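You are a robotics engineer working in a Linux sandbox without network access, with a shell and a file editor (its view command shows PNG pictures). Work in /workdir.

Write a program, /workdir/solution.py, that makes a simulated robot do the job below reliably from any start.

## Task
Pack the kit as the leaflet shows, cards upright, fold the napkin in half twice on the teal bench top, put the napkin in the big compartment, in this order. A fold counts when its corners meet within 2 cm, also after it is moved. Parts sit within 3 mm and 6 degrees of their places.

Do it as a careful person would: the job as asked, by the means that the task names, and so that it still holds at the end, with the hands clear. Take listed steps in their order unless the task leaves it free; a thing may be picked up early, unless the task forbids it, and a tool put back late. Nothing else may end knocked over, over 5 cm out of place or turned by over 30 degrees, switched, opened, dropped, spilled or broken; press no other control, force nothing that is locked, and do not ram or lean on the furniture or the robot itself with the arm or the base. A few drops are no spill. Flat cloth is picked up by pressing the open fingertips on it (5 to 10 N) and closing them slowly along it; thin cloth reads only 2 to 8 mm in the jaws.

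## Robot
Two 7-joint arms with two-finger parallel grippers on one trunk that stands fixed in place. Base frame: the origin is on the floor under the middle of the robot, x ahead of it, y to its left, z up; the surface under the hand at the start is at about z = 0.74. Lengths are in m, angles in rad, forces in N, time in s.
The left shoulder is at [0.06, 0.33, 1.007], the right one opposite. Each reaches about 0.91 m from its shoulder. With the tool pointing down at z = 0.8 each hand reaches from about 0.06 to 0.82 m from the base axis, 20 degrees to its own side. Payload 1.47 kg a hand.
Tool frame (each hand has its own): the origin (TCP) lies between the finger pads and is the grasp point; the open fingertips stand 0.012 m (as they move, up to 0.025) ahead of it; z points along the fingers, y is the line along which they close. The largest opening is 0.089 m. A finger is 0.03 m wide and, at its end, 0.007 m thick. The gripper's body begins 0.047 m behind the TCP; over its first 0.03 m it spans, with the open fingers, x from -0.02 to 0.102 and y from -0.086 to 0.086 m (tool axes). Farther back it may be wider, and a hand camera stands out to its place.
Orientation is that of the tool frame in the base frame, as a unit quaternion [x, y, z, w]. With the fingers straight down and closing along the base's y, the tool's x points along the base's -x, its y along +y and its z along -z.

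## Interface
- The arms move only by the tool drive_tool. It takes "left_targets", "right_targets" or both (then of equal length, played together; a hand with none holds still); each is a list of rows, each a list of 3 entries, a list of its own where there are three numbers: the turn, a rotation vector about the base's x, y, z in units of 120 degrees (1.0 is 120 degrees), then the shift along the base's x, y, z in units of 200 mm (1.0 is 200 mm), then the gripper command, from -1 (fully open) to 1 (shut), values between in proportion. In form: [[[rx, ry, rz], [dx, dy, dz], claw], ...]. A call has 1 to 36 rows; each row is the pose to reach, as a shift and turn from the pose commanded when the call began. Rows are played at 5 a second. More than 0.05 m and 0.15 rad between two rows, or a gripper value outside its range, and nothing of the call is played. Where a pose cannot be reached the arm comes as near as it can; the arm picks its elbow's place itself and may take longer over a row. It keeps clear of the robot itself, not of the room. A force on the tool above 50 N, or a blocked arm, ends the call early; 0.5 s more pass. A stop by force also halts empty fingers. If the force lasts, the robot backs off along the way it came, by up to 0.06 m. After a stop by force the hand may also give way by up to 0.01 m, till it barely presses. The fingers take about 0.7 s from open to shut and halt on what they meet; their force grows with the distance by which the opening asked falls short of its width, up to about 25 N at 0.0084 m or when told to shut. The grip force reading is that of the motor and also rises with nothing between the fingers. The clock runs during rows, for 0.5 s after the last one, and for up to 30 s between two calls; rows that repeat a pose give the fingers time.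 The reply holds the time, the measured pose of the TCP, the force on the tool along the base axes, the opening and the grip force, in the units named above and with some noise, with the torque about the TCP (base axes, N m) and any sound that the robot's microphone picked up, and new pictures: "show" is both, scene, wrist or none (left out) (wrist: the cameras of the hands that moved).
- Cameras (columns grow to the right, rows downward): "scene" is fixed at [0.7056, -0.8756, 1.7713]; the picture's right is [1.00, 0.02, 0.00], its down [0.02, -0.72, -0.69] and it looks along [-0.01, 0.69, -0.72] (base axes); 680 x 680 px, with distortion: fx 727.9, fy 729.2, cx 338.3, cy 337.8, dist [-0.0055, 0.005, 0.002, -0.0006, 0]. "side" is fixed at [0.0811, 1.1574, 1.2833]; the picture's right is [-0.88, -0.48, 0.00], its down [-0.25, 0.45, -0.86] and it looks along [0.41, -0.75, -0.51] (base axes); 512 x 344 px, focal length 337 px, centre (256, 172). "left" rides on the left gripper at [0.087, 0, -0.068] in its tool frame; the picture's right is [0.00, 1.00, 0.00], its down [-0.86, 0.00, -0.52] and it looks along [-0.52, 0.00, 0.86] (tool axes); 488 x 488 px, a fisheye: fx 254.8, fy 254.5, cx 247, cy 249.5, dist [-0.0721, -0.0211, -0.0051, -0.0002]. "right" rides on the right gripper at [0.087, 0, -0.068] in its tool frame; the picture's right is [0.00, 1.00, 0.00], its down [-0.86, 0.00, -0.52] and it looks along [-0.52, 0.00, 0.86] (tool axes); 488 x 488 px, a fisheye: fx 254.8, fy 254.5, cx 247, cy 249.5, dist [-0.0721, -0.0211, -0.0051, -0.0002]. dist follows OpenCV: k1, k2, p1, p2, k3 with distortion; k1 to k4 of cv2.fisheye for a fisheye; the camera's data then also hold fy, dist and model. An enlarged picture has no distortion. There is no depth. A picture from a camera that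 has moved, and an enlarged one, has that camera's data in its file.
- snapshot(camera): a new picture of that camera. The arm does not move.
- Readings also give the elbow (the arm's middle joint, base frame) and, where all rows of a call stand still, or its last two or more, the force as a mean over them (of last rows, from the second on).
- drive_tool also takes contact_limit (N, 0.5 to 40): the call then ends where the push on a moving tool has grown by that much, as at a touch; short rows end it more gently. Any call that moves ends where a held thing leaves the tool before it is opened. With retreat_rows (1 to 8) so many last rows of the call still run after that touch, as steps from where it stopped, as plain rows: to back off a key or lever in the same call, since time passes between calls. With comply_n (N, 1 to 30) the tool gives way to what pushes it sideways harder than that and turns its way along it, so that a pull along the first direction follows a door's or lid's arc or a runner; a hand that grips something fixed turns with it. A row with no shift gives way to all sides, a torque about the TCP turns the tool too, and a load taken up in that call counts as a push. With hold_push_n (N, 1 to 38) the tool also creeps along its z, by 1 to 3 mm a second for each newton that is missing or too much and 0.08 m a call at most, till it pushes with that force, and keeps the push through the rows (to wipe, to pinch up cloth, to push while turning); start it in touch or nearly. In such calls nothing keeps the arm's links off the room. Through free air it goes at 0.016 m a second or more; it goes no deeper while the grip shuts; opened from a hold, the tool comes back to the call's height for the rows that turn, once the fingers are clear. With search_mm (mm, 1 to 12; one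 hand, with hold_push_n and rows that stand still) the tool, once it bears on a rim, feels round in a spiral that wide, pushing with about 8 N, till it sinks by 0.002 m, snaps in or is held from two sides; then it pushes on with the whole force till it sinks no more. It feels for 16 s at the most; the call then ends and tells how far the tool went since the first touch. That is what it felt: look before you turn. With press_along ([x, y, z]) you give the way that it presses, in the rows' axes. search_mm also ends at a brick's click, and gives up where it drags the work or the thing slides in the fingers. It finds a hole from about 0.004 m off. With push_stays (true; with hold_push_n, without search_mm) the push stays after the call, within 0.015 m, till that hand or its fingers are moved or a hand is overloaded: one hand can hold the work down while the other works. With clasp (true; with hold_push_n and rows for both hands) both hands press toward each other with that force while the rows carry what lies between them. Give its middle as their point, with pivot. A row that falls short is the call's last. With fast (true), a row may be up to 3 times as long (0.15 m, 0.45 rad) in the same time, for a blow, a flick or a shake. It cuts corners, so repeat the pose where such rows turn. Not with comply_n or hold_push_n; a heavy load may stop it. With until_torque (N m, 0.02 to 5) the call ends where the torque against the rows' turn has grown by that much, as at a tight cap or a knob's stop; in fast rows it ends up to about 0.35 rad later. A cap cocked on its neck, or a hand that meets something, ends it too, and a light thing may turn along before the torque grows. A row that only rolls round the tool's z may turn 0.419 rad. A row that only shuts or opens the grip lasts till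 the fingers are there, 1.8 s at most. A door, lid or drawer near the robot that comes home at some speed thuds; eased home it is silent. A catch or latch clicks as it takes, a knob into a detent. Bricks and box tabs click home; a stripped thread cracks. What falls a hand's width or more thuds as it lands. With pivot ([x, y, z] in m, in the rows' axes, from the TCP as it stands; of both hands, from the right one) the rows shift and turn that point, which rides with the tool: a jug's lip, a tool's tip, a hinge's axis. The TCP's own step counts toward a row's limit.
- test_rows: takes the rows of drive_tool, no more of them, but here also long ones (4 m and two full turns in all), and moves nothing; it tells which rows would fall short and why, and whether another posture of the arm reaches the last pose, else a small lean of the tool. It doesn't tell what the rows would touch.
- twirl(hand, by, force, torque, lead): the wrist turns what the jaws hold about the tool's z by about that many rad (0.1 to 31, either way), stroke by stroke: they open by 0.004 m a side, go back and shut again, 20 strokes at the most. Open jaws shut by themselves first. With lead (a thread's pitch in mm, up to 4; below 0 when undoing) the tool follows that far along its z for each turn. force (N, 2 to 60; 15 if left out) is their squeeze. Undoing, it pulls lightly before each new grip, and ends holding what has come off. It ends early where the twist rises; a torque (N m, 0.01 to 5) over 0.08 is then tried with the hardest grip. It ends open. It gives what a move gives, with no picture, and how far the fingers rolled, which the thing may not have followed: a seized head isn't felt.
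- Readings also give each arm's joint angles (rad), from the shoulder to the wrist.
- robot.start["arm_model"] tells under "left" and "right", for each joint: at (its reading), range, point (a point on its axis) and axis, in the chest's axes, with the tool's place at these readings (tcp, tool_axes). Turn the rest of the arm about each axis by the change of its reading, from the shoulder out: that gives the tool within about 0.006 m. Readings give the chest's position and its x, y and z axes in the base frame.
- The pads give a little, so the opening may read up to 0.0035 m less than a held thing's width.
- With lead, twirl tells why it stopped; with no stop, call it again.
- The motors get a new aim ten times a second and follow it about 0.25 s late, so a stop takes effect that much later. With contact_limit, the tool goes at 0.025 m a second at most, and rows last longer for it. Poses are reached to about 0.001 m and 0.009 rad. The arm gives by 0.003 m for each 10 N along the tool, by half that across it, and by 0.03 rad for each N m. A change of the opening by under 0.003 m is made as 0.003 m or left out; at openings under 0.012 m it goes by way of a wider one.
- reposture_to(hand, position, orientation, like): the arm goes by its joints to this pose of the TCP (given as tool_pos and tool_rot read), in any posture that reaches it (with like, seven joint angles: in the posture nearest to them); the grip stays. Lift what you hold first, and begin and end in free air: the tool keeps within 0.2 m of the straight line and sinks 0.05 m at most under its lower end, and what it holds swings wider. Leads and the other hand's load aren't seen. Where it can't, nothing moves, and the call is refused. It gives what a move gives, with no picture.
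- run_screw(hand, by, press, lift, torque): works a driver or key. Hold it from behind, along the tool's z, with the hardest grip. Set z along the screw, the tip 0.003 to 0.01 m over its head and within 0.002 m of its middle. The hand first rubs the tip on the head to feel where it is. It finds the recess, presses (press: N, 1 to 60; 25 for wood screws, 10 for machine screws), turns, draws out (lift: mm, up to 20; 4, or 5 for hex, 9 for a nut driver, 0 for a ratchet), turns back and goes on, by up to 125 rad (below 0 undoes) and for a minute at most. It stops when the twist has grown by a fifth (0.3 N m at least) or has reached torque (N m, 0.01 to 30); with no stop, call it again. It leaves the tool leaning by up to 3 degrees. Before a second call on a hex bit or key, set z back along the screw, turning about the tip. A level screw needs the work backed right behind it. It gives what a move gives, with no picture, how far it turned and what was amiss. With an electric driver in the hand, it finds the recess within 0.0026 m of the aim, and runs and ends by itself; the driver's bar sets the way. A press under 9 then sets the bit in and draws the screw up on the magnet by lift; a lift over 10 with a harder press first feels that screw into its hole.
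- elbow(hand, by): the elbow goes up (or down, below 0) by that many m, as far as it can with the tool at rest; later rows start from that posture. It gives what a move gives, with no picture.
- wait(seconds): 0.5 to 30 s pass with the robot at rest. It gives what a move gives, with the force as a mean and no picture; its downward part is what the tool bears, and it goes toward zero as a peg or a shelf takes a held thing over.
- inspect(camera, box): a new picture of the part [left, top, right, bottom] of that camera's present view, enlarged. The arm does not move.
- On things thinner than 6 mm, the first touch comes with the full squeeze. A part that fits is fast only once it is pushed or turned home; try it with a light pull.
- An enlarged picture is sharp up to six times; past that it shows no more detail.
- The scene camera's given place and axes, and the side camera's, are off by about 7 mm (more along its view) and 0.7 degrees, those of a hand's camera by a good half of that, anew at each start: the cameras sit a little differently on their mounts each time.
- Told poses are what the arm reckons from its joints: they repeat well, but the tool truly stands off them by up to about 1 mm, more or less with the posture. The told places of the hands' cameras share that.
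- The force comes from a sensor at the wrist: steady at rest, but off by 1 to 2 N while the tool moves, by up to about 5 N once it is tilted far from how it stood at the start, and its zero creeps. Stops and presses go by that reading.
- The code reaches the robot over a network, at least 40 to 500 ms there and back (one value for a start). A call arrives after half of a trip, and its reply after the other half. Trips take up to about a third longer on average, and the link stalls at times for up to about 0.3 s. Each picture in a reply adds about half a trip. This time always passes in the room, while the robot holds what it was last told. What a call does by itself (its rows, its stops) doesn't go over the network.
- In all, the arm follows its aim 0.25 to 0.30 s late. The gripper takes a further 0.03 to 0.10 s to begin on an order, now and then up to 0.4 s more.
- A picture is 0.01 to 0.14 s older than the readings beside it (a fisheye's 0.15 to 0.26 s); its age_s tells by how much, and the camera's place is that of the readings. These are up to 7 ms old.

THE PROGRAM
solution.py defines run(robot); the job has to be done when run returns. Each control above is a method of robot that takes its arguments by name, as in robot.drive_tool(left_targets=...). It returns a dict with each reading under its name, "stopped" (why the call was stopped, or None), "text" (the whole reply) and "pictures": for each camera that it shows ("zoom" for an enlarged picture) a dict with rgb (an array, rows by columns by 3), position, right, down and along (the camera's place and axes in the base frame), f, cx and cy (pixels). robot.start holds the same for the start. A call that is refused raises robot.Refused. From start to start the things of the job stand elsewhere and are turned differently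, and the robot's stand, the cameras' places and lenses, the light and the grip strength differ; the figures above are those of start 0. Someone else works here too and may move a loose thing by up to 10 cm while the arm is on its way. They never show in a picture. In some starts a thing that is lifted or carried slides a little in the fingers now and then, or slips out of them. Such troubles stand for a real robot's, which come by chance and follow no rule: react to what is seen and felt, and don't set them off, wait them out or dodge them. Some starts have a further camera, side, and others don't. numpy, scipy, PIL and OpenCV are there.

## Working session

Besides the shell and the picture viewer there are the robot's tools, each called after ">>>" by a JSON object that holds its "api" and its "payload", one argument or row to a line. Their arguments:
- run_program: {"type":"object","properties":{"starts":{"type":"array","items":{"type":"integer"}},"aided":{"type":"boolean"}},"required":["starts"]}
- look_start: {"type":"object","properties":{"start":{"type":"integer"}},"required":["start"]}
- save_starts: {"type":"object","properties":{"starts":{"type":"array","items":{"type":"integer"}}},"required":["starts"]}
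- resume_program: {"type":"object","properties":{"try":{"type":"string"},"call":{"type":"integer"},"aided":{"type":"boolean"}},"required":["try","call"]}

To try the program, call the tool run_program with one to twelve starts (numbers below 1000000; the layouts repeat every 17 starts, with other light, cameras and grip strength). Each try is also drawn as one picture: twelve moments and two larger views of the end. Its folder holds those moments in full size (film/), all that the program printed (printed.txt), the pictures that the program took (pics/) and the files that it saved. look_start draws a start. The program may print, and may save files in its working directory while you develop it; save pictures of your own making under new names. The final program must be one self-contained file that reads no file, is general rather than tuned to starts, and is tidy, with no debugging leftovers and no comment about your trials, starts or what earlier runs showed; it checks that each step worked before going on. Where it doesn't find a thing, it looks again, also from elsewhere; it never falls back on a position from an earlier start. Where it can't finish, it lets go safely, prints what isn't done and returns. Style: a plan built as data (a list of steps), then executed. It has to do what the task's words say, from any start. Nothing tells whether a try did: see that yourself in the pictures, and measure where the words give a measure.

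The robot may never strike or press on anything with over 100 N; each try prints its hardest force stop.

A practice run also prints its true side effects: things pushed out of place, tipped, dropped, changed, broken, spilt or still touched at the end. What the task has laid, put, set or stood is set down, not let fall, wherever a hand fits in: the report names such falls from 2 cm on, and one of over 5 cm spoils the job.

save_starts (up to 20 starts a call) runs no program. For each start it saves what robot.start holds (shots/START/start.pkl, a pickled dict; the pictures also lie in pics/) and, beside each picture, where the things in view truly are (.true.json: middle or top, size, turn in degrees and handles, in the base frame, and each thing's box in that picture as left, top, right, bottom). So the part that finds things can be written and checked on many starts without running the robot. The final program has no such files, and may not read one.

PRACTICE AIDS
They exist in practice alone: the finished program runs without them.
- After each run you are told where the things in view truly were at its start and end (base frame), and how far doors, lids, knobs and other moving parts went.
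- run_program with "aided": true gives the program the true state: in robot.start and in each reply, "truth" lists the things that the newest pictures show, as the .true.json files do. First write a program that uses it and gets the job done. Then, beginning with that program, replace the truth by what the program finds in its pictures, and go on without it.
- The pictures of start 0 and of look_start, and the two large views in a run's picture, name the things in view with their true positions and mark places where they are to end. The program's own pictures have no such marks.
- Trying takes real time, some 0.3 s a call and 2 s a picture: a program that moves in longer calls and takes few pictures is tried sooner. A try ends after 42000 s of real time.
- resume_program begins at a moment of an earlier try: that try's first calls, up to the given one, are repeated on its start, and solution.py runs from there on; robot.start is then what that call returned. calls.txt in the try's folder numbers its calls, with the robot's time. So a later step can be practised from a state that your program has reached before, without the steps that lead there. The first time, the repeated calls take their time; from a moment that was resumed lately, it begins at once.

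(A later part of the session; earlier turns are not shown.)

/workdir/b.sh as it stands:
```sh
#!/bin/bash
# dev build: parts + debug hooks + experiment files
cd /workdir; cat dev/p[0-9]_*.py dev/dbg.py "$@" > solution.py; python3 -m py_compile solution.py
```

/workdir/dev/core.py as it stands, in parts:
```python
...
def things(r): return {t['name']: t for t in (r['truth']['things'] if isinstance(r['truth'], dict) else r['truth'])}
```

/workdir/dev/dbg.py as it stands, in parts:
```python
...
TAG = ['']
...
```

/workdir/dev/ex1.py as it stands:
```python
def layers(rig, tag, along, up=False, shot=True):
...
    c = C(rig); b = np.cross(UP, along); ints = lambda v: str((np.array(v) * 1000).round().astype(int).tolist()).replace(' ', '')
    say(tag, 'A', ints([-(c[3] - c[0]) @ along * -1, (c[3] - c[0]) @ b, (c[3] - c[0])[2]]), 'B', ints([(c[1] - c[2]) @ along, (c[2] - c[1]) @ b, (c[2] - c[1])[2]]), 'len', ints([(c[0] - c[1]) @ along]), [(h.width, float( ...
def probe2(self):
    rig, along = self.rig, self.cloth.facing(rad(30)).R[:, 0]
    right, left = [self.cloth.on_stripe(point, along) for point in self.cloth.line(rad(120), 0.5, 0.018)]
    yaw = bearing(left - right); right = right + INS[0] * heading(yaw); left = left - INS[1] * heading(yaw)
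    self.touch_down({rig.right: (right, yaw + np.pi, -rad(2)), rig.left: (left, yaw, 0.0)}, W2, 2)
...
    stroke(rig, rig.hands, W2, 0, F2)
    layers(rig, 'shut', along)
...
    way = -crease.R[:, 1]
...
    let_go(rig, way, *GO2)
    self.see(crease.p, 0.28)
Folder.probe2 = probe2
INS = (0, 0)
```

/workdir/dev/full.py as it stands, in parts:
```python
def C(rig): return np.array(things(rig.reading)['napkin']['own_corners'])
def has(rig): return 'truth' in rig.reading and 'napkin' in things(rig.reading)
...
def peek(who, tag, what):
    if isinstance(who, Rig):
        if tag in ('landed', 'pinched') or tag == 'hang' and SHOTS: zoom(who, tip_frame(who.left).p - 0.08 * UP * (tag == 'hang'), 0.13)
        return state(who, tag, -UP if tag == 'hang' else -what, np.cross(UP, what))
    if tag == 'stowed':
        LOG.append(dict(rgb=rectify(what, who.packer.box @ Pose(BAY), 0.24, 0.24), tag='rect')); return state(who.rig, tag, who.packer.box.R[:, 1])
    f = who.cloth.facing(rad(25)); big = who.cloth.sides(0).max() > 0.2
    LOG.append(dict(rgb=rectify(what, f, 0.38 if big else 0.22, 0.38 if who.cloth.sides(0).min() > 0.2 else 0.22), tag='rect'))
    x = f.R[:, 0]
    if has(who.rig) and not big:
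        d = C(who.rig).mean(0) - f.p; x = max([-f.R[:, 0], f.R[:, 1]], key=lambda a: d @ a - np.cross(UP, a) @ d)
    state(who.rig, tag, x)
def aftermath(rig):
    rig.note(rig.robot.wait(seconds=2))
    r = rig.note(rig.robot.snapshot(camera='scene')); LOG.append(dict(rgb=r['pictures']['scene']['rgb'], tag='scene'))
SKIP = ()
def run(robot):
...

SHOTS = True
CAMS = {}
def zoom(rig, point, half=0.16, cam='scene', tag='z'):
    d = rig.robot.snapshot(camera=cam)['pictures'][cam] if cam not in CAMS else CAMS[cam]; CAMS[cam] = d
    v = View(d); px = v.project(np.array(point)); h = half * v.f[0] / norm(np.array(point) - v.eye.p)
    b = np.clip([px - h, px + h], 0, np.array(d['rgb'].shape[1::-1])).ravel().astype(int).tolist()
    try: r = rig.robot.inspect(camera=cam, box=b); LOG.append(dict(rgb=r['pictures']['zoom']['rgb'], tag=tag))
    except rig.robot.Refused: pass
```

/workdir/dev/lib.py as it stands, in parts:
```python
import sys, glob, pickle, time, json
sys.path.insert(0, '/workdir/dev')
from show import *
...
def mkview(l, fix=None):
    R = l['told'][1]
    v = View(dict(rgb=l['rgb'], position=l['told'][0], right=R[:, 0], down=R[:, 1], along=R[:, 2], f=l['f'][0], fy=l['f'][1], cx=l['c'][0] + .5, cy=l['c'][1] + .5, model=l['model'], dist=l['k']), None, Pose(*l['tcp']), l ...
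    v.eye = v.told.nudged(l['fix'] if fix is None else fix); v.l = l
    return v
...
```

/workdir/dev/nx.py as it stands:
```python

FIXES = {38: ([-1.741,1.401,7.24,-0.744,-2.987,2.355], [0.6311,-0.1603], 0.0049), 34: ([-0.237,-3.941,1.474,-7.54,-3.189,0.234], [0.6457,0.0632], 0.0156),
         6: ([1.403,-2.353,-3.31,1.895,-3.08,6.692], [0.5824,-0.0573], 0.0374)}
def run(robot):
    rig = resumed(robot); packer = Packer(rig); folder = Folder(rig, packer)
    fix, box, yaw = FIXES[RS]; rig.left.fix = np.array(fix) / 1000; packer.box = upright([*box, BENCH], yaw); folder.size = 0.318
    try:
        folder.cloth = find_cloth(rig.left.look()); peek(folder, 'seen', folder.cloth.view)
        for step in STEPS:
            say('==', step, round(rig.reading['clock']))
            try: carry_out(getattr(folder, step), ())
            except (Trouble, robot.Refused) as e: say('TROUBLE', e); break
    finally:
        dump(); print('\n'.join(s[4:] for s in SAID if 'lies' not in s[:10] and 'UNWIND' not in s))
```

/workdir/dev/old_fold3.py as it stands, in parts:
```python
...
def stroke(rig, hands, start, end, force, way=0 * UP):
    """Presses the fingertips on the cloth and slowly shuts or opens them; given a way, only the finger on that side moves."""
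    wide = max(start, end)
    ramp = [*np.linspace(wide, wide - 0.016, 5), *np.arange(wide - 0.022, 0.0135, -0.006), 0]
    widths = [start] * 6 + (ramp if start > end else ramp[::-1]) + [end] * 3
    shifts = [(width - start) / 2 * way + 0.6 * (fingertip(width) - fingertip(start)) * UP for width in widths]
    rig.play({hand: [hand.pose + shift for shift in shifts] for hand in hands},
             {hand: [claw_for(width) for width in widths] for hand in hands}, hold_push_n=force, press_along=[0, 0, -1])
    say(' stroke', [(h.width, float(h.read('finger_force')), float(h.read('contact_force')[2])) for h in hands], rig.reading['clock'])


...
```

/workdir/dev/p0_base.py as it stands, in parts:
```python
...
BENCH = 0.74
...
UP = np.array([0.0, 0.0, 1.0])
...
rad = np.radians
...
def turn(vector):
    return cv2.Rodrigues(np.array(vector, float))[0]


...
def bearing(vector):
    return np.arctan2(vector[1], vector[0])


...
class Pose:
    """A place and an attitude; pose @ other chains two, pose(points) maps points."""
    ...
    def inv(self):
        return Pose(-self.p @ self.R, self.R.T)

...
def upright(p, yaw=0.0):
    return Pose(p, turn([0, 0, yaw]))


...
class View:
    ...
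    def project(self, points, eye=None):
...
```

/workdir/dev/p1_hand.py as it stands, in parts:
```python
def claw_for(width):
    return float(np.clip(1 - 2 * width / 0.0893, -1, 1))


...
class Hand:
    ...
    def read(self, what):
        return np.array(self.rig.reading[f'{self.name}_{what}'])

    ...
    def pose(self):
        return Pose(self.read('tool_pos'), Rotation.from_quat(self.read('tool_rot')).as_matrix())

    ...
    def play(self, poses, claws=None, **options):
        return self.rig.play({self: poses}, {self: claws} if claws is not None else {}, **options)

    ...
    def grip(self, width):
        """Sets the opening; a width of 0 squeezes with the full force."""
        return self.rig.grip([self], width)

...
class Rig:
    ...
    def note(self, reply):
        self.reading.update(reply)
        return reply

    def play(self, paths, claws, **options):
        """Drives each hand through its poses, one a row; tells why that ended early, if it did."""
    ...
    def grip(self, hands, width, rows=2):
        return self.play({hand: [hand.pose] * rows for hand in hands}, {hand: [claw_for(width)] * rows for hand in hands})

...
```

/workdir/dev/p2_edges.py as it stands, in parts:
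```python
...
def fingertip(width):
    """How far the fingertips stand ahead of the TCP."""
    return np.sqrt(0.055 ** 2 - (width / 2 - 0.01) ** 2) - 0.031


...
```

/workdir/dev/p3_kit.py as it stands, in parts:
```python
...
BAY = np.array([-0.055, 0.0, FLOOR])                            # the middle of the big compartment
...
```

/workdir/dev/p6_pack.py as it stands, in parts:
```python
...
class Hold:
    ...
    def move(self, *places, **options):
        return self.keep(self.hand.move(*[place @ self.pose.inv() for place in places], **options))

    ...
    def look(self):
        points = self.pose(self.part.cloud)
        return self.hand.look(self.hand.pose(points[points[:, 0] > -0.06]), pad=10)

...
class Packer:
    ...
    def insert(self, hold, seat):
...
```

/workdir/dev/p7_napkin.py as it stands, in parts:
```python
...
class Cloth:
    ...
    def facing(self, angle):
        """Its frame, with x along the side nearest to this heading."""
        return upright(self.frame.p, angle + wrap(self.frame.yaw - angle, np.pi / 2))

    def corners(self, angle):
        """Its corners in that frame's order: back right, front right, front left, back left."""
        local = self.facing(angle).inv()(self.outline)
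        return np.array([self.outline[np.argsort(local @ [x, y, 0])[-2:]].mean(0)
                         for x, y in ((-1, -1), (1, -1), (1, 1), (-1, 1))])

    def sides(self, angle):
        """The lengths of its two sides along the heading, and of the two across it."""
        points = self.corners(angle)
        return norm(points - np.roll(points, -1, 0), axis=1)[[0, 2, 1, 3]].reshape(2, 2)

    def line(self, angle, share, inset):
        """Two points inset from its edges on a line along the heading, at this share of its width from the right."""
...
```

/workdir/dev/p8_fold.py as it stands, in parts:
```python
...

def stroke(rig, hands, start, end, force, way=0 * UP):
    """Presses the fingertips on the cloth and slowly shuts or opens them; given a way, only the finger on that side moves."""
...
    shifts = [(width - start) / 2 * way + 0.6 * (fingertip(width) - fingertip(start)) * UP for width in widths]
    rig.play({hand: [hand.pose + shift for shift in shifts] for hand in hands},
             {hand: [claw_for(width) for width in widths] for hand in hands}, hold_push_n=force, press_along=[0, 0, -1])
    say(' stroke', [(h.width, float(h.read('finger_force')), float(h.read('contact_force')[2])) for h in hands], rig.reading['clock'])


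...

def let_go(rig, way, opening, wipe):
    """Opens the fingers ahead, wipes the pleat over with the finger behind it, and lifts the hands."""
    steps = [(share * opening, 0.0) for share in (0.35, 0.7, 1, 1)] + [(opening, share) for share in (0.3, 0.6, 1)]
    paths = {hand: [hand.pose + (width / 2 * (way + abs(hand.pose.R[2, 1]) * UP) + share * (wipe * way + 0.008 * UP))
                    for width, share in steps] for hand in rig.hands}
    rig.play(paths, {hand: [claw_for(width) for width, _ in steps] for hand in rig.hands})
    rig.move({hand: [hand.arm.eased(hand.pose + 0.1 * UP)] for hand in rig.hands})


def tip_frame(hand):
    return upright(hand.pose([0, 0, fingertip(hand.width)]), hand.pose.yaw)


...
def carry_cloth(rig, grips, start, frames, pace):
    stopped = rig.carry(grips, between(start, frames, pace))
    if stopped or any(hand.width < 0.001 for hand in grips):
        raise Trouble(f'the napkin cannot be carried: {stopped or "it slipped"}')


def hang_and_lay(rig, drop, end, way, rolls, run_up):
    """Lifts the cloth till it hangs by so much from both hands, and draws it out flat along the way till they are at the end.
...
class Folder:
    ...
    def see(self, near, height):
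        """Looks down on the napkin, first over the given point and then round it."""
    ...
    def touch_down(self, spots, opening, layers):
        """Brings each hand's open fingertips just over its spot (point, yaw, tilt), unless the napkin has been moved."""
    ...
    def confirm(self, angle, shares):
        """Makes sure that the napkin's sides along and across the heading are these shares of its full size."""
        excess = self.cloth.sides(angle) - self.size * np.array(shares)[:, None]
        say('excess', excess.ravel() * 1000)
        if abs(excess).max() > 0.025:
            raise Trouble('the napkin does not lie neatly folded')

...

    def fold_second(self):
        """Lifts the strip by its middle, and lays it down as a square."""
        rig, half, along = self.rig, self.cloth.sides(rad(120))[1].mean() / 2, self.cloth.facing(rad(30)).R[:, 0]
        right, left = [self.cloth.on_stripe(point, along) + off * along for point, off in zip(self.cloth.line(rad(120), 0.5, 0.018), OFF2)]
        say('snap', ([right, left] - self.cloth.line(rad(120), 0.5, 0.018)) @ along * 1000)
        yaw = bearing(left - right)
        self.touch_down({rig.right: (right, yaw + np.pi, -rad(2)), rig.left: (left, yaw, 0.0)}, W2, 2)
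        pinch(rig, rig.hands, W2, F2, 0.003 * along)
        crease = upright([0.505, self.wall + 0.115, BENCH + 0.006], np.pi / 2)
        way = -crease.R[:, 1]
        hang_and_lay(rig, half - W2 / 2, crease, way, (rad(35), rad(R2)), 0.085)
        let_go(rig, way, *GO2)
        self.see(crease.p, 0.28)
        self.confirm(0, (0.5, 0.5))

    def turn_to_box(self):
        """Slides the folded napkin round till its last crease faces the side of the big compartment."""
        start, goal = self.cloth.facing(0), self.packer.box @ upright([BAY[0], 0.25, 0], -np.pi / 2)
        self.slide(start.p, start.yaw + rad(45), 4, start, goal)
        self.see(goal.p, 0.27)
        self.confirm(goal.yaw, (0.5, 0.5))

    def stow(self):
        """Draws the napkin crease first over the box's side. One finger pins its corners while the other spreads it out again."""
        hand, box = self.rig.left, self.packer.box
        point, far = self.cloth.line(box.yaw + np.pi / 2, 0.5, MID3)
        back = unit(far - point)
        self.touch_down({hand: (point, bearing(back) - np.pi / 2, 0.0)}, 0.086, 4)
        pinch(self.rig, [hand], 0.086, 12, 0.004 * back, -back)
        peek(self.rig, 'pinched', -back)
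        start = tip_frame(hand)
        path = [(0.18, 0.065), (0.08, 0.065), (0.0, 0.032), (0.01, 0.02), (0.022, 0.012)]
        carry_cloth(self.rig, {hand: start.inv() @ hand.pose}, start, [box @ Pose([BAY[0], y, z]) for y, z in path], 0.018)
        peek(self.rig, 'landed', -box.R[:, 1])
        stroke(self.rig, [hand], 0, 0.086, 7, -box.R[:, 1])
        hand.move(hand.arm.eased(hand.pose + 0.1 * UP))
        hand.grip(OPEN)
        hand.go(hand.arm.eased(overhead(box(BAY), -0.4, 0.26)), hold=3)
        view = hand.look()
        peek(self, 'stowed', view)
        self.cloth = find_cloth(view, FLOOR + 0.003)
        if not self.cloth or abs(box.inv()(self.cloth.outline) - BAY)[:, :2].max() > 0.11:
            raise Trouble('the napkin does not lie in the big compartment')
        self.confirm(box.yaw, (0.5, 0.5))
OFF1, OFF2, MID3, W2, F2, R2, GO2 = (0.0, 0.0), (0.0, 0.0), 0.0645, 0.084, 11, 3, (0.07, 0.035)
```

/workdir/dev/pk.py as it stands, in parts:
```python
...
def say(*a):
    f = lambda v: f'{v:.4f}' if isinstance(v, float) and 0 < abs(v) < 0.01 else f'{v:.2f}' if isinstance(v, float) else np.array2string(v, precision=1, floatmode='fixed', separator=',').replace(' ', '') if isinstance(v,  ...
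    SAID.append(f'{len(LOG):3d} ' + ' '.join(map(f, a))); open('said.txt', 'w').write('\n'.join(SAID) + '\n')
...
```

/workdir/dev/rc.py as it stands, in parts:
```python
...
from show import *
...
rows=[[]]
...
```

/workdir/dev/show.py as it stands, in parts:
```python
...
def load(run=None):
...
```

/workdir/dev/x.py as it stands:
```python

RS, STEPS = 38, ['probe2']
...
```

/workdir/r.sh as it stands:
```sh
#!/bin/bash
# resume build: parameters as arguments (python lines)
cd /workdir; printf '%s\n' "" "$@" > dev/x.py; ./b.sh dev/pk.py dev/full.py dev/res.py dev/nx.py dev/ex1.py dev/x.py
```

>>> {"api": "resume_program", "payload": {
  "try": "055_start38",
  "call": 68,
  "aided": true
}}

```text
start 38: the program ran to its end; ended at 203 s after 32 calls; force stops 0; side effects: pk napkin is still touched; picture: runs/059_start38/film.png
truly, at the start (base frame, m): gift box middle [0.631, -0.161, 0.758], turned -90.0 degrees; dill seed jar middle [0.597, -0.43, 0.773], turned 55.0 degrees; mustard seed jar middle [0.303, -0.295, 0.773], turned -2.0 degrees; chilli flake jar middle [0.916, -0.206, 0.773], turned -141.0 degrees; peppercorn jar middle [0.402, -0.322, 0.773], turned 72.0 degrees; garlic bulb middle [0.419, -0.427, 0.766], turned -168.0 degrees; salt pot middle [0.703, -0.442, 0.769], turned 52.0 degrees; vinegar bottle middle [0.656, -0.549, 0.793], turned -92.0 degrees; wooden tamper middle [0.495, -0.56, 0.785], turned 176.0 degrees; box divider middle [0.576, -0.321, 0.767], turned 1.0 degrees; gift card middle [0.746, -0.319, 0.773], turned 1.0 degrees; kit price ticket middle [0.822, -0.39, 0.769], turned -72.0 degrees; napkin middle [0.563, 0.199, 0.742], its own corners [[0.405, 0.349, 0.741], [0.414, 0.043, 0.741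], [0.721, 0.045, 0.741], [0.712, 0.36, 0.741]], 92% lying open; teal bench top top [0.613, -0.01, 0.74], turned -90.0 degrees; big compartment top [0.575, -0.161, 0.746], turned -90.0 degrees; pickling kit leaflet middle [0.931, 0.118, 0.873], turned -90.0 degrees
truly, at the end (base frame, m): gift box middle [0.631, -0.161, 0.758], turned -90.0 degrees; dill seed jar middle [0.597, -0.43, 0.773], turned 55.0 degrees; mustard seed jar middle [0.303, -0.295, 0.773], turned -2.0 degrees; chilli flake jar middle [0.916, -0.206, 0.773], turned -141.0 degrees; peppercorn jar middle [0.402, -0.322, 0.773], turned 72.0 degrees; garlic bulb middle [0.419, -0.427, 0.766], turned -168.0 degrees; salt pot middle [0.703, -0.442, 0.769], turned 52.0 degrees; vinegar bottle middle [0.656, -0.549, 0.793], turned -92.0 degrees; wooden tamper middle [0.495, -0.56, 0.785], turned 176.0 degrees; box divider middle [0.576, -0.321, 0.767], turned 1.0 degrees; gift card middle [0.746, -0.319, 0.773], turned 1.0 degrees; kit price ticket middle [0.822, -0.39, 0.769], turned -72.0 degrees; napkin middle [0.434, 0.203, 0.793], its own corners [[0.438, 0.299, 0.741], [0.354, 0.255, 0.741], [0.345, 0.246, 0.741], [0.437, 0.297, 0.741]], 21% lying open; teal bench top top [0.613, -0.01, 0.74], turned -90.0 degrees; big compartment top [0.575, -0.161, 0.746], turned -90.0 degrees
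seen STRIP lower-top A [-4,0] B [-6,-3]
== probe2 130
down A [-4,0,-1] B [6,-3,0] len [317] [(0.084, 0.1), (0.084, 0.0)]
 stroke [(0.0104, 26.1, 11.3), (0.0099, 26.8, 10.2)] 190.20
shut A [-5,-1,-1] B [7,-3,0] len [244] [(0.0104, 26.1), (0.0099, 26.8)]
up0.007 A [-4,0,-1] B [7,-2,0] len [246] [(0.0104, 26.3), (0.0099, 26.2)]
up0.015 A [-2,0,-1] B [9,-4,0] len [240] [(0.0104, 25.9), (0.0097, 25.9)]
up0.03 A [-3,-1,-1] B [11,-5,0] len [207] [(0.0104, 26.4), (0.0097, 25.7)]
up0.05 A [-2,-1,0] B [13,-3,0] len [95] [(0.0104, 26.5), (0.0097, 26.1)]
```

```bash
cd /workdir && python3 dev/rc.py - p 500
```

```text
(no output)
```

View /tmp/m1.png

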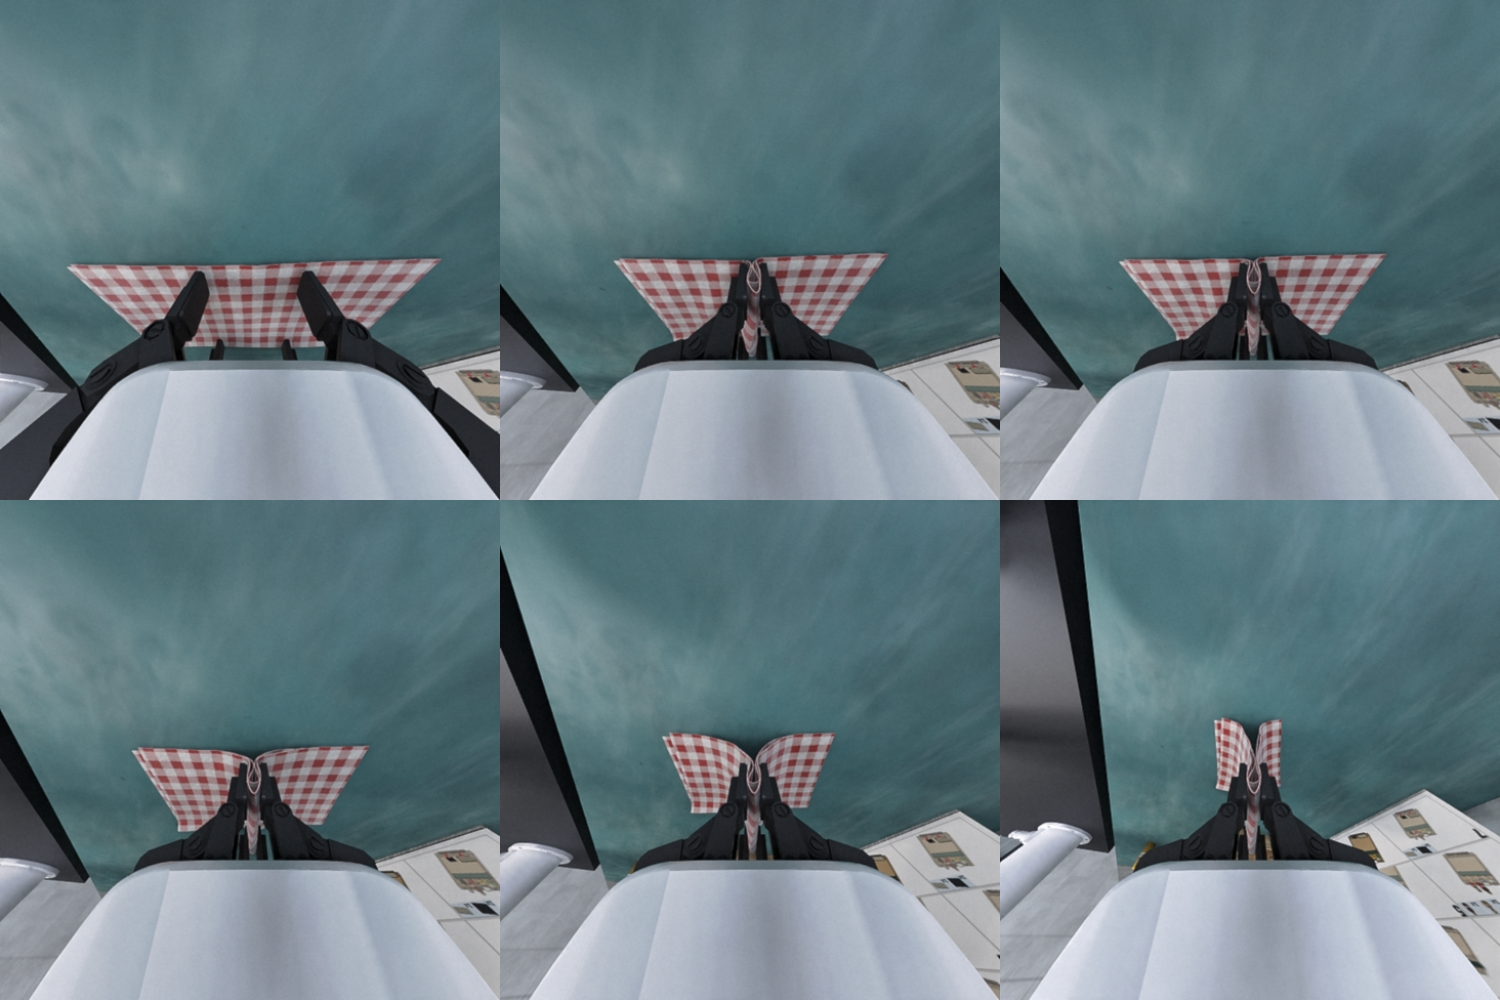

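```bash
cd /workdir && python3 - <<'E'
s=open('dev/p8_fold.py').read()
s=s.replace('''    wide = max(start, end)
    ramp = [*np.linspace(wide, wide - 0.016, 5), *np.arange(wide - 0.022, 0.0135, -0.006), 0]
    widths = [start] * 6 + (ramp if start > end else ramp[::-1]) + [end] * 3
''','''    narrow, wide = sorted((start, end))
    ramp = [*np.linspace(wide, wide - 0.016, 5), *np.arange(wide - 0.022, max(narrow, 0.0135), -0.006), narrow]
    widths = [start] * 6 + (ramp if start > end else ramp[::-1]) + [end] * (1 if narrow else 3)
''')
open('dev/p8_fold.py','w').write(s)
s=open('dev/ex1.py').read()
s=s.replace('''    stroke(rig, rig.hands, W2, 0, F2)
    layers(rig, 'shut', along)
    for dz in (0.007, 0.015, 0.03, 0.05):
        rig.move({hand: [hand.pose + dz * UP] for hand in rig.hands}, hold=2, pace=0.02)
        layers(rig, f'up{dz}', along)
''','''    poses = {hand: hand.pose for hand in rig.hands}
    stroke(rig, rig.hands, W2, W1, F2)
    layers(rig, 'half', along)
    rig.move({hand: [hand.pose + 0.006 * UP] for hand in rig.hands}); rig.grip(rig.hands, W2)
    rig.move({hand: [pose] for hand, pose in poses.items()})
    layers(rig, 'open', along)
    stroke(rig, rig.hands, W2, 0, F2)
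    layers(rig, 'shut', along)
    rig.move({hand: [hand.pose + 0.007 * UP] for hand in rig.hands}, hold=2)
    crease = upright([0.49, self.wall + 0.115, BENCH + 0.006], np.pi / 2)
    way = -crease.R[:, 1]
    hang_and_lay(rig, 0.159 - W2 + W1 / 2, crease, way, (rad(35), rad(R2)), 0.085)
    layers(rig, 'laid', along)
    let_go(rig, way, *GO2)
    self.see(crease.p, 0.28)
''')
s=s.replace("    layers(rig, 'down', along)\n","")
s=s.replace("rig.note(rig.robot.snapshot(camera='scene'))\n    c = C(rig)","""h = rig.left; TAG[0] = 'p'; h.look(h.pose(corners([0, -0.01, -0.01], [0.02, 0.01, 0.02])), pad=40); TAG[0] = ''
    c = C(rig)""").replace("    if shot:\n        h = rig.left; TAG[0] = 'p'; h.look(h.pose(corners([0, -0.04, -0.03], [0.02, 0.04, 0.04]))); TAG[0] = ''\n","")
open('dev/ex1.py','w').write(s)
E
./r.sh "RS, STEPS = 38, ['probe2']" "W2, W1, F2, R2, GO2 = 0.086, 0.044, 11, 30, (0.07, 0.04)"
```

```text
(no output)
```

>>> {"api": "resume_program", "payload": {
  "try": "055_start38",
  "call": 68,
  "aided": true
}}

```text
start 38: the program ran to its end; ended at 238 s after 46 calls; force stops 0; side effects: none; picture: runs/060_start38/film.png
truly, at the start (base frame, m): gift box middle [0.631, -0.161, 0.758], turned -90.0 degrees; dill seed jar middle [0.597, -0.43, 0.773], turned 55.0 degrees; mustard seed jar middle [0.303, -0.295, 0.773], turned -2.0 degrees; chilli flake jar middle [0.916, -0.206, 0.773], turned -141.0 degrees; peppercorn jar middle [0.402, -0.322, 0.773], turned 72.0 degrees; garlic bulb middle [0.419, -0.427, 0.766], turned -168.0 degrees; salt pot middle [0.703, -0.442, 0.769], turned 52.0 degrees; vinegar bottle middle [0.656, -0.549, 0.793], turned -92.0 degrees; wooden tamper middle [0.495, -0.56, 0.785],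 turned 176.0 degrees; box divider middle [0.576, -0.321, 0.767], turned 1.0 degrees; gift card middle [0.746, -0.319, 0.773], turned 1.0 degrees; kit price ticket middle [0.822, -0.39, 0.769], turned -72.0 degrees; napkin middle [0.563, 0.199, 0.742], its own corners [[0.405, 0.349, 0.741], [0.414, 0.043, 0.741], [0.721, 0.045, 0.741], [0.712, 0.36, 0.741]], 92% lying open; teal bench top top [0.613, -0.01, 0.74], turned -90.0 degrees; big compartment top [0.575, -0.161, 0.746], turned -90.0 degrees; pickling kit leaflet middle [0.931, 0.118, 0.873], turned -90.0 degrees
truly, at the end (base frame, m): gift box middle [0.631, -0.161, 0.758], turned -90.0 degrees; dill seed jar middle [0.597, -0.43, 0.773], turned 55.0 degrees; mustard seed jar middle [0.303, -0.295, 0.773], turned -2.0 degrees; chilli flake jar middle [0.916, -0.206, 0.773], turned -141.0 degrees; peppercorn jar middle [0.402, -0.322, 0.773], turned 72.0 degrees; garlic bulb middle [0.419, -0.427, 0.766], turned -168.0 degrees; salt pot middle [0.703, -0.442, 0.769], turned 52.0 degrees; vinegar bottle middle [0.656, -0.549, 0.793], turned -92.0 degrees; wooden tamper middle [0.495, -0.56, 0.785], turned 176.0 degrees; box divider middle [0.576, -0.321, 0.767], turned 1.0 degrees; gift card middle [0.746, -0.319, 0.773], turned 1.0 degrees; kit price ticket middle [0.822, -0.39, 0.769], turned -72.0 degrees; napkin middle [0.457, 0.081, 0.743], its own corners [[0.392, 0.165, 0.741], [0.386, 0.158, 0.743], [0.371, 0.153, 0.742], [0.386, 0.161, 0.741]], 26% lying open; teal bench top top [0.613, -0.01, 0.74], turned -90.0 degrees; big compartment top [0.575, -0.161, 0.746], turned -90.0 degrees; cup tread middle [0.488, -0.91, 0.746], turned -90.0 degrees
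seen STRIP lower-top A [-4,0] B [-6,-3]
== probe2 130
 stroke [(0.0456, 2.2, 10.6), (0.044, 1.8, 12.4)] 174.50
half A [-5,-1,-1] B [6,-3,0] len [258] [(0.0456, 2.2), (0.044, 1.8)]
open A [-6,0,-1] B [6,-4,0] len [281] [(0.0853, 0.0), (0.086, 0.0)]
 stroke [(0.0041, 27.6, 12.9), (0.0071, 17.1, 11.3)] 194.80
shut A [-3,-2,-1] B [8,-2,0] len [206] [(0.0041, 27.6), (0.0071, 17.1)]
hang SQUARE along [19,9,7] across [-7,1,3] MAX 29 0.08 202
laid SQUARE along [15,0,-6] across [-5,3,7] MAX 24 0.23 207
laid A [-7,0,0] B [16,3,-1] len [9] [(0.0036, 27.5), (0.0041, 7.9)]
seen SQUARE along [15,0,-6] across [-5,3,7] MAX 24 0.26 237
```

```bash
cd /workdir && python3 dev/rc.py - p,z,rect 390
```

```text
(no output)
```

View /tmp/m1.png

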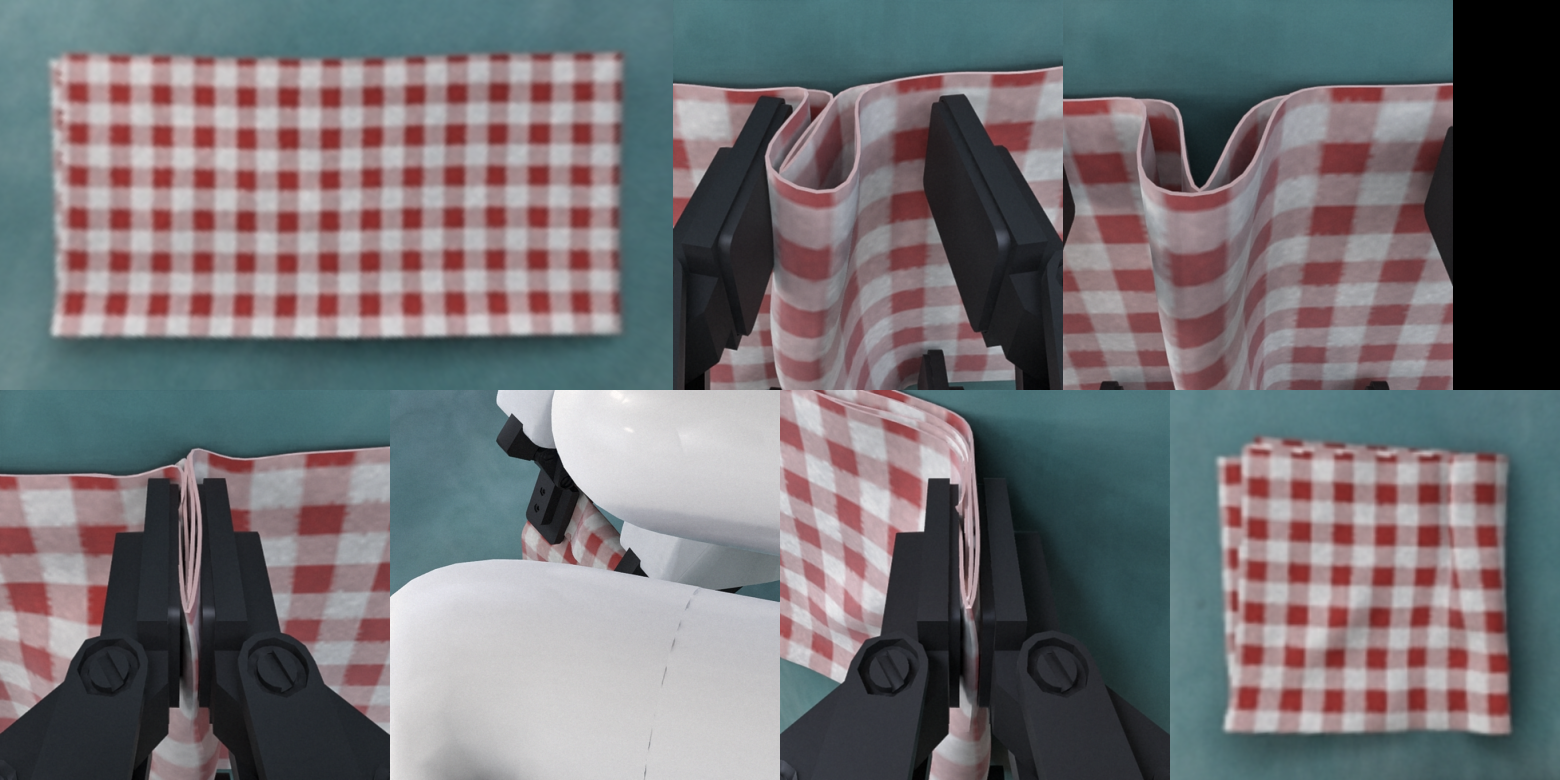

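```bash
cd /workdir && cat > /tmp/a.py <<'E'
import sys; sys.path.insert(0,'/workdir/dev')
from lib import *
L=load(60); ims=[]
for l in [l for l in L if l['tag']=='p'][1:3]:
    v=mkview(l); im=cv2.resize(v.rgb,(760,760)); k=760/v.rgb.shape[0]
    tip=fingertip(l['width'])
    for x,y,col in ((0.015,0.008,(0,255,0)),(0.018,0,(255,255,0)),(0.028,-0.004,(0,255,255))):
        for h in range(0,70,10):
            p=(v.project(v.tcp([x,y,tip-h/1000]))*k).astype(int); cv2.circle(im,tuple(p),3,col,-1); cv2.putText(im,str(h),tuple(p+[5,4]),0,0.4,col,1)
    ims.append(im); print(np.array(things(l)['napkin']['own_corners']) if 0 else '', v.tcp.p)
cv2.imwrite('/tmp/m1.png',np.hstack(ims)[...,::-1])
E
python3 /tmp/a.py
```

```text
 [0.41 0.25 0.76]
 [0.41 0.25 0.77]
```

View /tmp/m1.png

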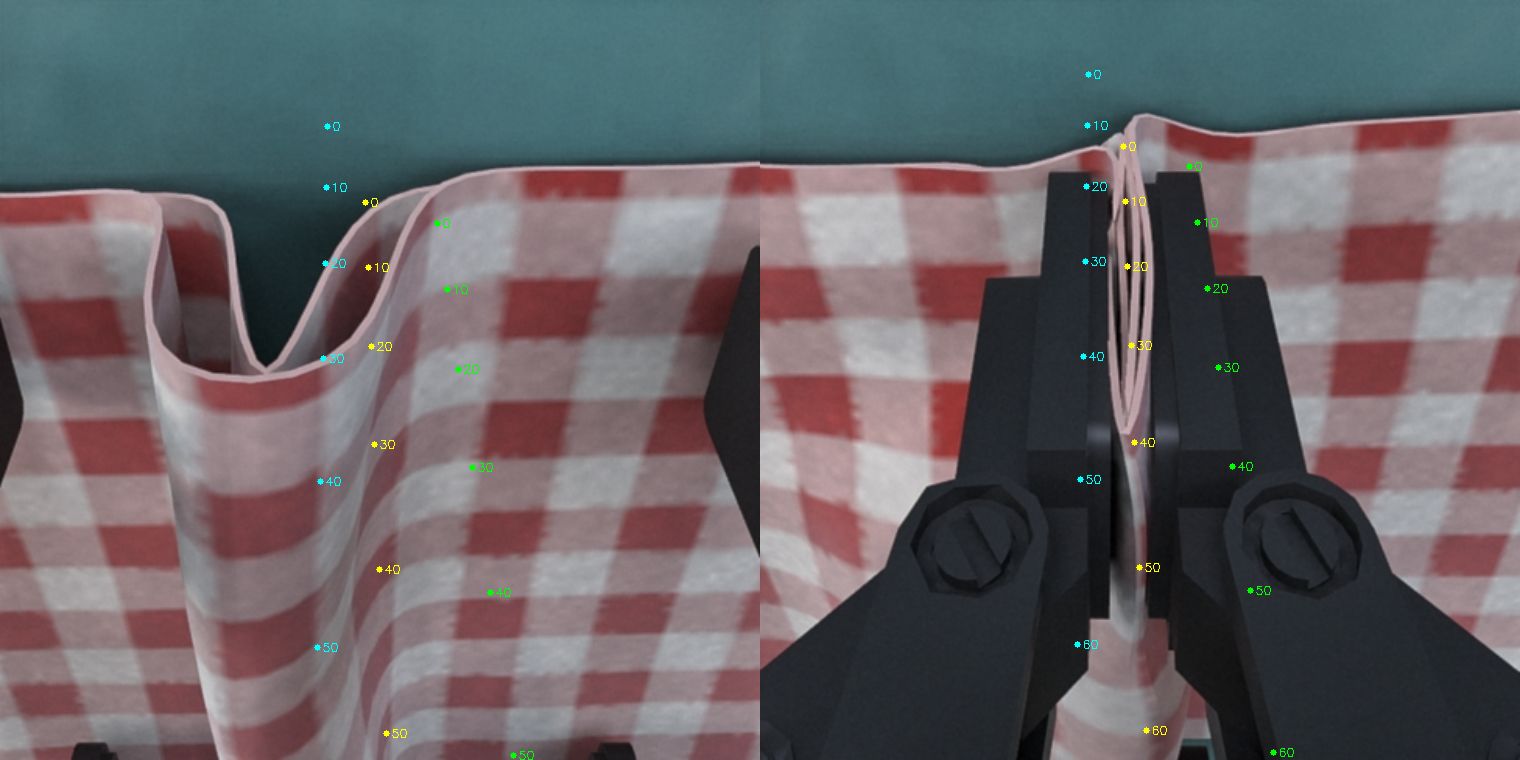

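```bash
cd /workdir && ./r.sh "RS, STEPS = 38, ['probe2']" "W2, W1, F2, R2, GO2, SHOTS = 0.087, 0.018, 11, 30, (0.07, 0.04), False"
```

```text
(no output)
```

>>> {"api": "resume_program", "payload": {
  "try": "055_start38",
  "call": 68,
  "aided": true
}}

```text
start 38: the program ran to its end; ended at 257 s after 44 calls; force stops 0; side effects: none; picture: runs/061_start38/film.png
truly, at the start (base frame, m): gift box middle [0.631, -0.161, 0.758], turned -90.0 degrees; dill seed jar middle [0.597, -0.43, 0.773], turned 55.0 degrees; mustard seed jar middle [0.303, -0.295, 0.773], turned -2.0 degrees; chilli flake jar middle [0.916, -0.206, 0.773], turned -141.0 degrees; peppercorn jar middle [0.402, -0.322, 0.773], turned 72.0 degrees; garlic bulb middle [0.419, -0.427, 0.766], turned -168.0 degrees; salt pot middle [0.703, -0.442, 0.769], turned 52.0 degrees; vinegar bottle middle [0.656, -0.549, 0.793], turned -92.0 degrees; wooden tamper middle [0.495, -0.56, 0.785], turned 176.0 degrees; box divider middle [0.576, -0.321, 0.767], turned 1.0 degrees; gift card middle [0.746, -0.319, 0.773], turned 1.0 degrees; kit price ticket middle [0.822, -0.39, 0.769], turned -72.0 degrees; napkin middle [0.563, 0.199, 0.742], its own corners [[0.405, 0.349, 0.741], [0.414, 0.043, 0.741], [0.721, 0.045, 0.741], [0.712, 0.36, 0.741]], 92% lying open; teal bench top top [0.613, -0.01, 0.74], turned -90.0 degrees; big compartment top [0.575, -0.161, 0.746], turned -90.0 degrees; pickling kit leaflet middle [0.931, 0.118, 0.873], turned -90.0 degrees
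truly, at the end (base frame, m): gift box middle [0.631, -0.161, 0.758], turned -90.0 degrees; dill seed jar middle [0.597, -0.43, 0.773], turned 55.0 degrees; mustard seed jar middle [0.303, -0.295, 0.773], turned -2.0 degrees; chilli flake jar middle [0.916, -0.206, 0.773], turned -141.0 degrees; peppercorn jar middle [0.402, -0.322, 0.773], turned 72.0 degrees; garlic bulb middle [0.419, -0.427, 0.766], turned -168.0 degrees; salt pot middle [0.703, -0.442, 0.769], turned 52.0 degrees; vinegar bottle middle [0.656, -0.549, 0.793], turned -92.0 degrees; wooden tamper middle [0.495, -0.56, 0.785], turned 176.0 degrees; box divider middle [0.576, -0.321, 0.767], turned 1.0 degrees; gift card middle [0.746, -0.319, 0.773], turned 1.0 degrees; kit price ticket middle [0.822, -0.39, 0.769], turned -72.0 degrees; napkin middle [0.473, 0.073, 0.744], its own corners [[0.403, 0.149, 0.741], [0.405, 0.154, 0.743], [0.395, 0.149, 0.743], [0.4, 0.145, 0.741]], 22% lying open; teal bench top top [0.613, -0.01, 0.74], turned -90.0 degrees; big compartment top [0.575, -0.161, 0.746], turned -90.0 degrees; cup tread middle [0.488, -0.91, 0.746], turned -90.0 degrees
seen STRIP lower-top A [-4,0] B [-6,-3]
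== probe2 130
 stroke [(0.0181, 1.4, 8.8), (0.0183, 0.5, 10.6)] 164.70
half A [-6,0,-1] B [6,-2,0] len [247] [(0.0181, 1.4), (0.0183, 0.5)]
open A [-6,0,-1] B [6,-4,0] len [252] [(0.0868, 0.1), (0.0868, 0.1)]
 stroke [(0.0084, 4.0, 11.4), (0.0099, 26.1, 11.2)] 214.00
shut A [-4,0,-1] B [6,-2,0] len [175] [(0.0084, 4.0), (0.0099, 26.1)]
hang SQUARE along [14,11,11] across [-6,-10,-9] MAX 31 0.07 221
laid SQUARE along [11,6,2] across [-5,-9,-5] MAX 12 0.18 225
laid A [-5,-1,0] B [11,1,0] len [-3] [(0.0056, 25.6), (0.0043, 27.7)]
seen SQUARE along [10,5,2] across [-5,-9,-5] MAX 11 0.22 256
```

```bash
cd /workdir && python3 dev/rc.py - p,z,rect 390
```

```text
(no output)
```

View /tmp/m1.png

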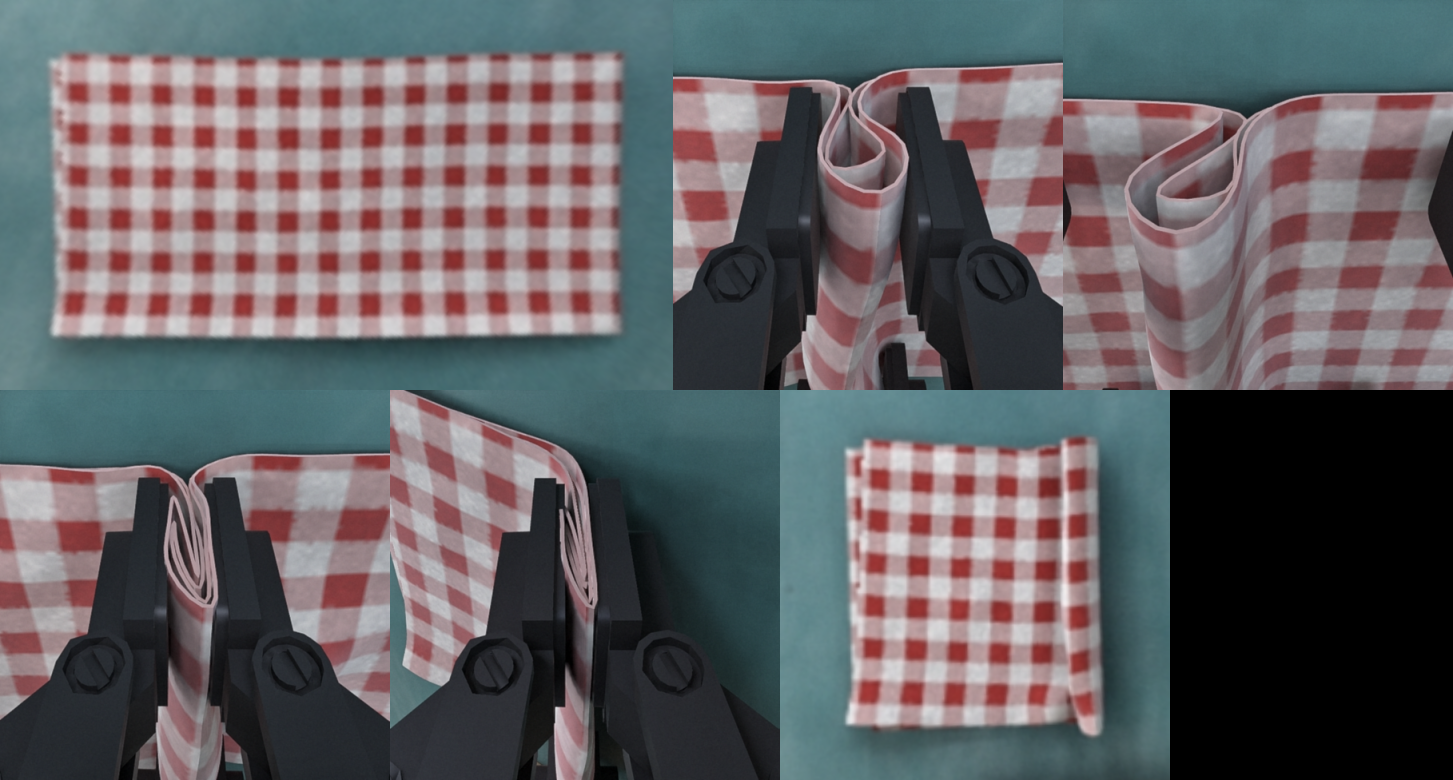

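```bash
cd /workdir && python3 - <<'E'
s=open('dev/p8_fold.py').read()
a=s.index("    def fold_second(self):"); b=s.index("    def turn_to_box(self):")
s=s[:a]+'''    def fold_second(self):
        """Lifts the strip by its middle, and lays it down as a square."""
        rig, half, along = self.rig, self.cloth.sides(rad(120))[1].mean() / 2, self.cloth.facing(rad(30)).R[:, 0]
        right, left = self.cloth.line(rad(120), 0.5, 0.018) + np.outer(OFF2, along)
        yaw = bearing(left - right)
        self.touch_down({rig.right: (right, yaw + np.pi, -rad(2)), rig.left: (left, yaw, 0.0)}, WIDE, 2)
        pinch_double(rig, -along)
        crease = upright([0.475, self.wall + 0.115, BENCH + 0.006], np.pi / 2)
        way = -crease.R[:, 1]
        hang_and_lay(rig, half - 0.07, crease, way, (rad(35), rad(R2)), 0.085)
        let_go(rig, way, 0.07, 0.04)
        self.see(crease.p, 0.28)
        self.smooth(bearing(way))

    def smooth(self, angle):
        """Irons out what lies doubled at the crease, which faces this heading: one finger pins the cloth and the other strokes it."""
        hand = self.rig.left
        for share in (0.5, 0.8, 0.2, 0.5):
            say('sides', self.cloth.sides(angle).ravel() * 1000)
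            if self.cloth.sides(angle)[0].min() > self.size / 2 - 0.011:
                break
            point, far = self.cloth.line(angle, share, 0.086)
            way = self.cloth.facing(angle).R[:, 0]
            self.touch_down({hand: (point, bearing(way) + np.pi / 2, 0.0)}, 0, 4)
            stroke(self.rig, [hand], 0, WIDE, 6, way)
            peek(self.rig, 'ironed', way)
            hand.move(hand.pose + 0.04 * UP)
            self.see(point, 0.28)
        self.confirm(angle, (0.5, 0.5))

'''+s[b:]
s=s.replace('''def let_go(rig, way, opening, wipe):''','''def pinch_double(rig, way):
    """Gathers a loop of two layers, tips it over along the way and gathers it again: gripped double, its inner layer cannot slip out."""
    poses = {hand: hand.pose for hand in rig.hands}
    stroke(rig, rig.hands, WIDE, 0.018, 11)
    steps = [(0.0, 0.016, 0.018), (0.017, 0.012, 0.05), (0.035, 0.006, WIDE), (0.05, 0.004, WIDE), (0.05, 0.004, WIDE),
             (0.02, 0.008, WIDE), (0.0, 0.008, WIDE), (0.0, 0.004, WIDE), (0.0, 0.0, WIDE)]
    rig.play({hand: [pose + (shift * way + rise * UP) for shift, rise, _ in steps] for hand, pose in poses.items()},
             {hand: [claw_for(width) for _, _, width in steps] for hand in poses})
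    peek(rig, 'tipped', -way)
    stroke(rig, rig.hands, WIDE, 0, 11)
    rig.move({hand: [hand.pose + 0.007 * UP] for hand in rig.hands}, hold=2)
    peek(rig, 'pinched', -way)


def let_go(rig, way, opening, wipe):''')
s=s.replace('''def stroke(rig,''','''WIDE = 0.087     # the opening for gathering the most cloth


def stroke(rig,''')
s=s.replace("OFF1, OFF2, MID3, W2, F2, R2, GO2 = (0.0, 0.0), (0.0, 0.0), 0.0645, 0.084, 11, 3, (0.07, 0.035)","OFF1, OFF2, MID3, R2 = (0.0, 0.0), (0.001, 0.002), 0.0645, 30")
s=s.replace('''        path = [(0.18, 0.065), (0.08, 0.065), (0.0, 0.032), (0.01, 0.02), (0.022, 0.012)]
        carry_cloth(self.rig, {hand: start.inv() @ hand.pose}, start, [box @ Pose([BAY[0], y, z]) for y, z in path], 0.018)
        peek(self.rig, 'landed', -box.R[:, 1])
''','''        path = [(0.19, 0.07, 25), (0.08, 0.07, 30), (0.0, 0.058, 30), (0.0, 0.036, 30), (0.012, 0.02, 15), (0.022, 0.012, 0)]
        grips = {hand: start.inv() @ hand.pose}
        for y, z, roll in path:
            frame = box @ Pose([BAY[0], y, z], turn([-rad(roll), 0, 0]))
            carry_cloth(self.rig, grips, start, [frame], 0.018); start = frame
            peek(self.rig, 'landed', -box.R[:, 1])
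''')
open('dev/p8_fold.py','w').write(s)
s=open('dev/full.py').read()
s=s.replace("        if tag in ('landed', 'pinched') or tag == 'hang' and SHOTS: zoom(who, tip_frame(who.left).p - 0.08 * UP * (tag == 'hang'), 0.13)\n",
"""        if tag in SHOTS:
            h = who.left; TAG[0] = 'p'; h.look(h.pose(corners([0, -0.04, -0.01], [0.03, 0.04, 0.04])), pad=20); TAG[0] = ''
""").replace("SHOTS = True","SHOTS = ('tipped', 'pinched', 'ironed', 'landed')")
open('dev/full.py','w').write(s)
E
grep -n "SHOTS" dev/*.py | cut -c1-120; ./r.sh "RS, STEPS = 38, ['fold_second', 'turn_to_box', 'stow']"
```

```text
dev/full.py:18:        if tag in SHOTS:
dev/full.py:47:SHOTS = ('tipped', 'pinched', 'ironed', 'landed')
dev/x.py:3:W2, W1, F2, R2, GO2, SHOTS = 0.087, 0.018, 11, 30, (0.07, 0.04), False
```

```bash
cd /workdir && sed -i 's/(0.035, 0.006, WIDE), (0.05, 0.004, WIDE), (0.05, 0.004, WIDE),/(0.035, 0.008, WIDE), (0.05, 0.008, WIDE), (0.05, 0.008, WIDE),/' dev/p8_fold.py && ./r.sh "RS, STEPS = 38, ['fold_second', 'turn_to_box', 'stow']"
```

```text
(no output)
```

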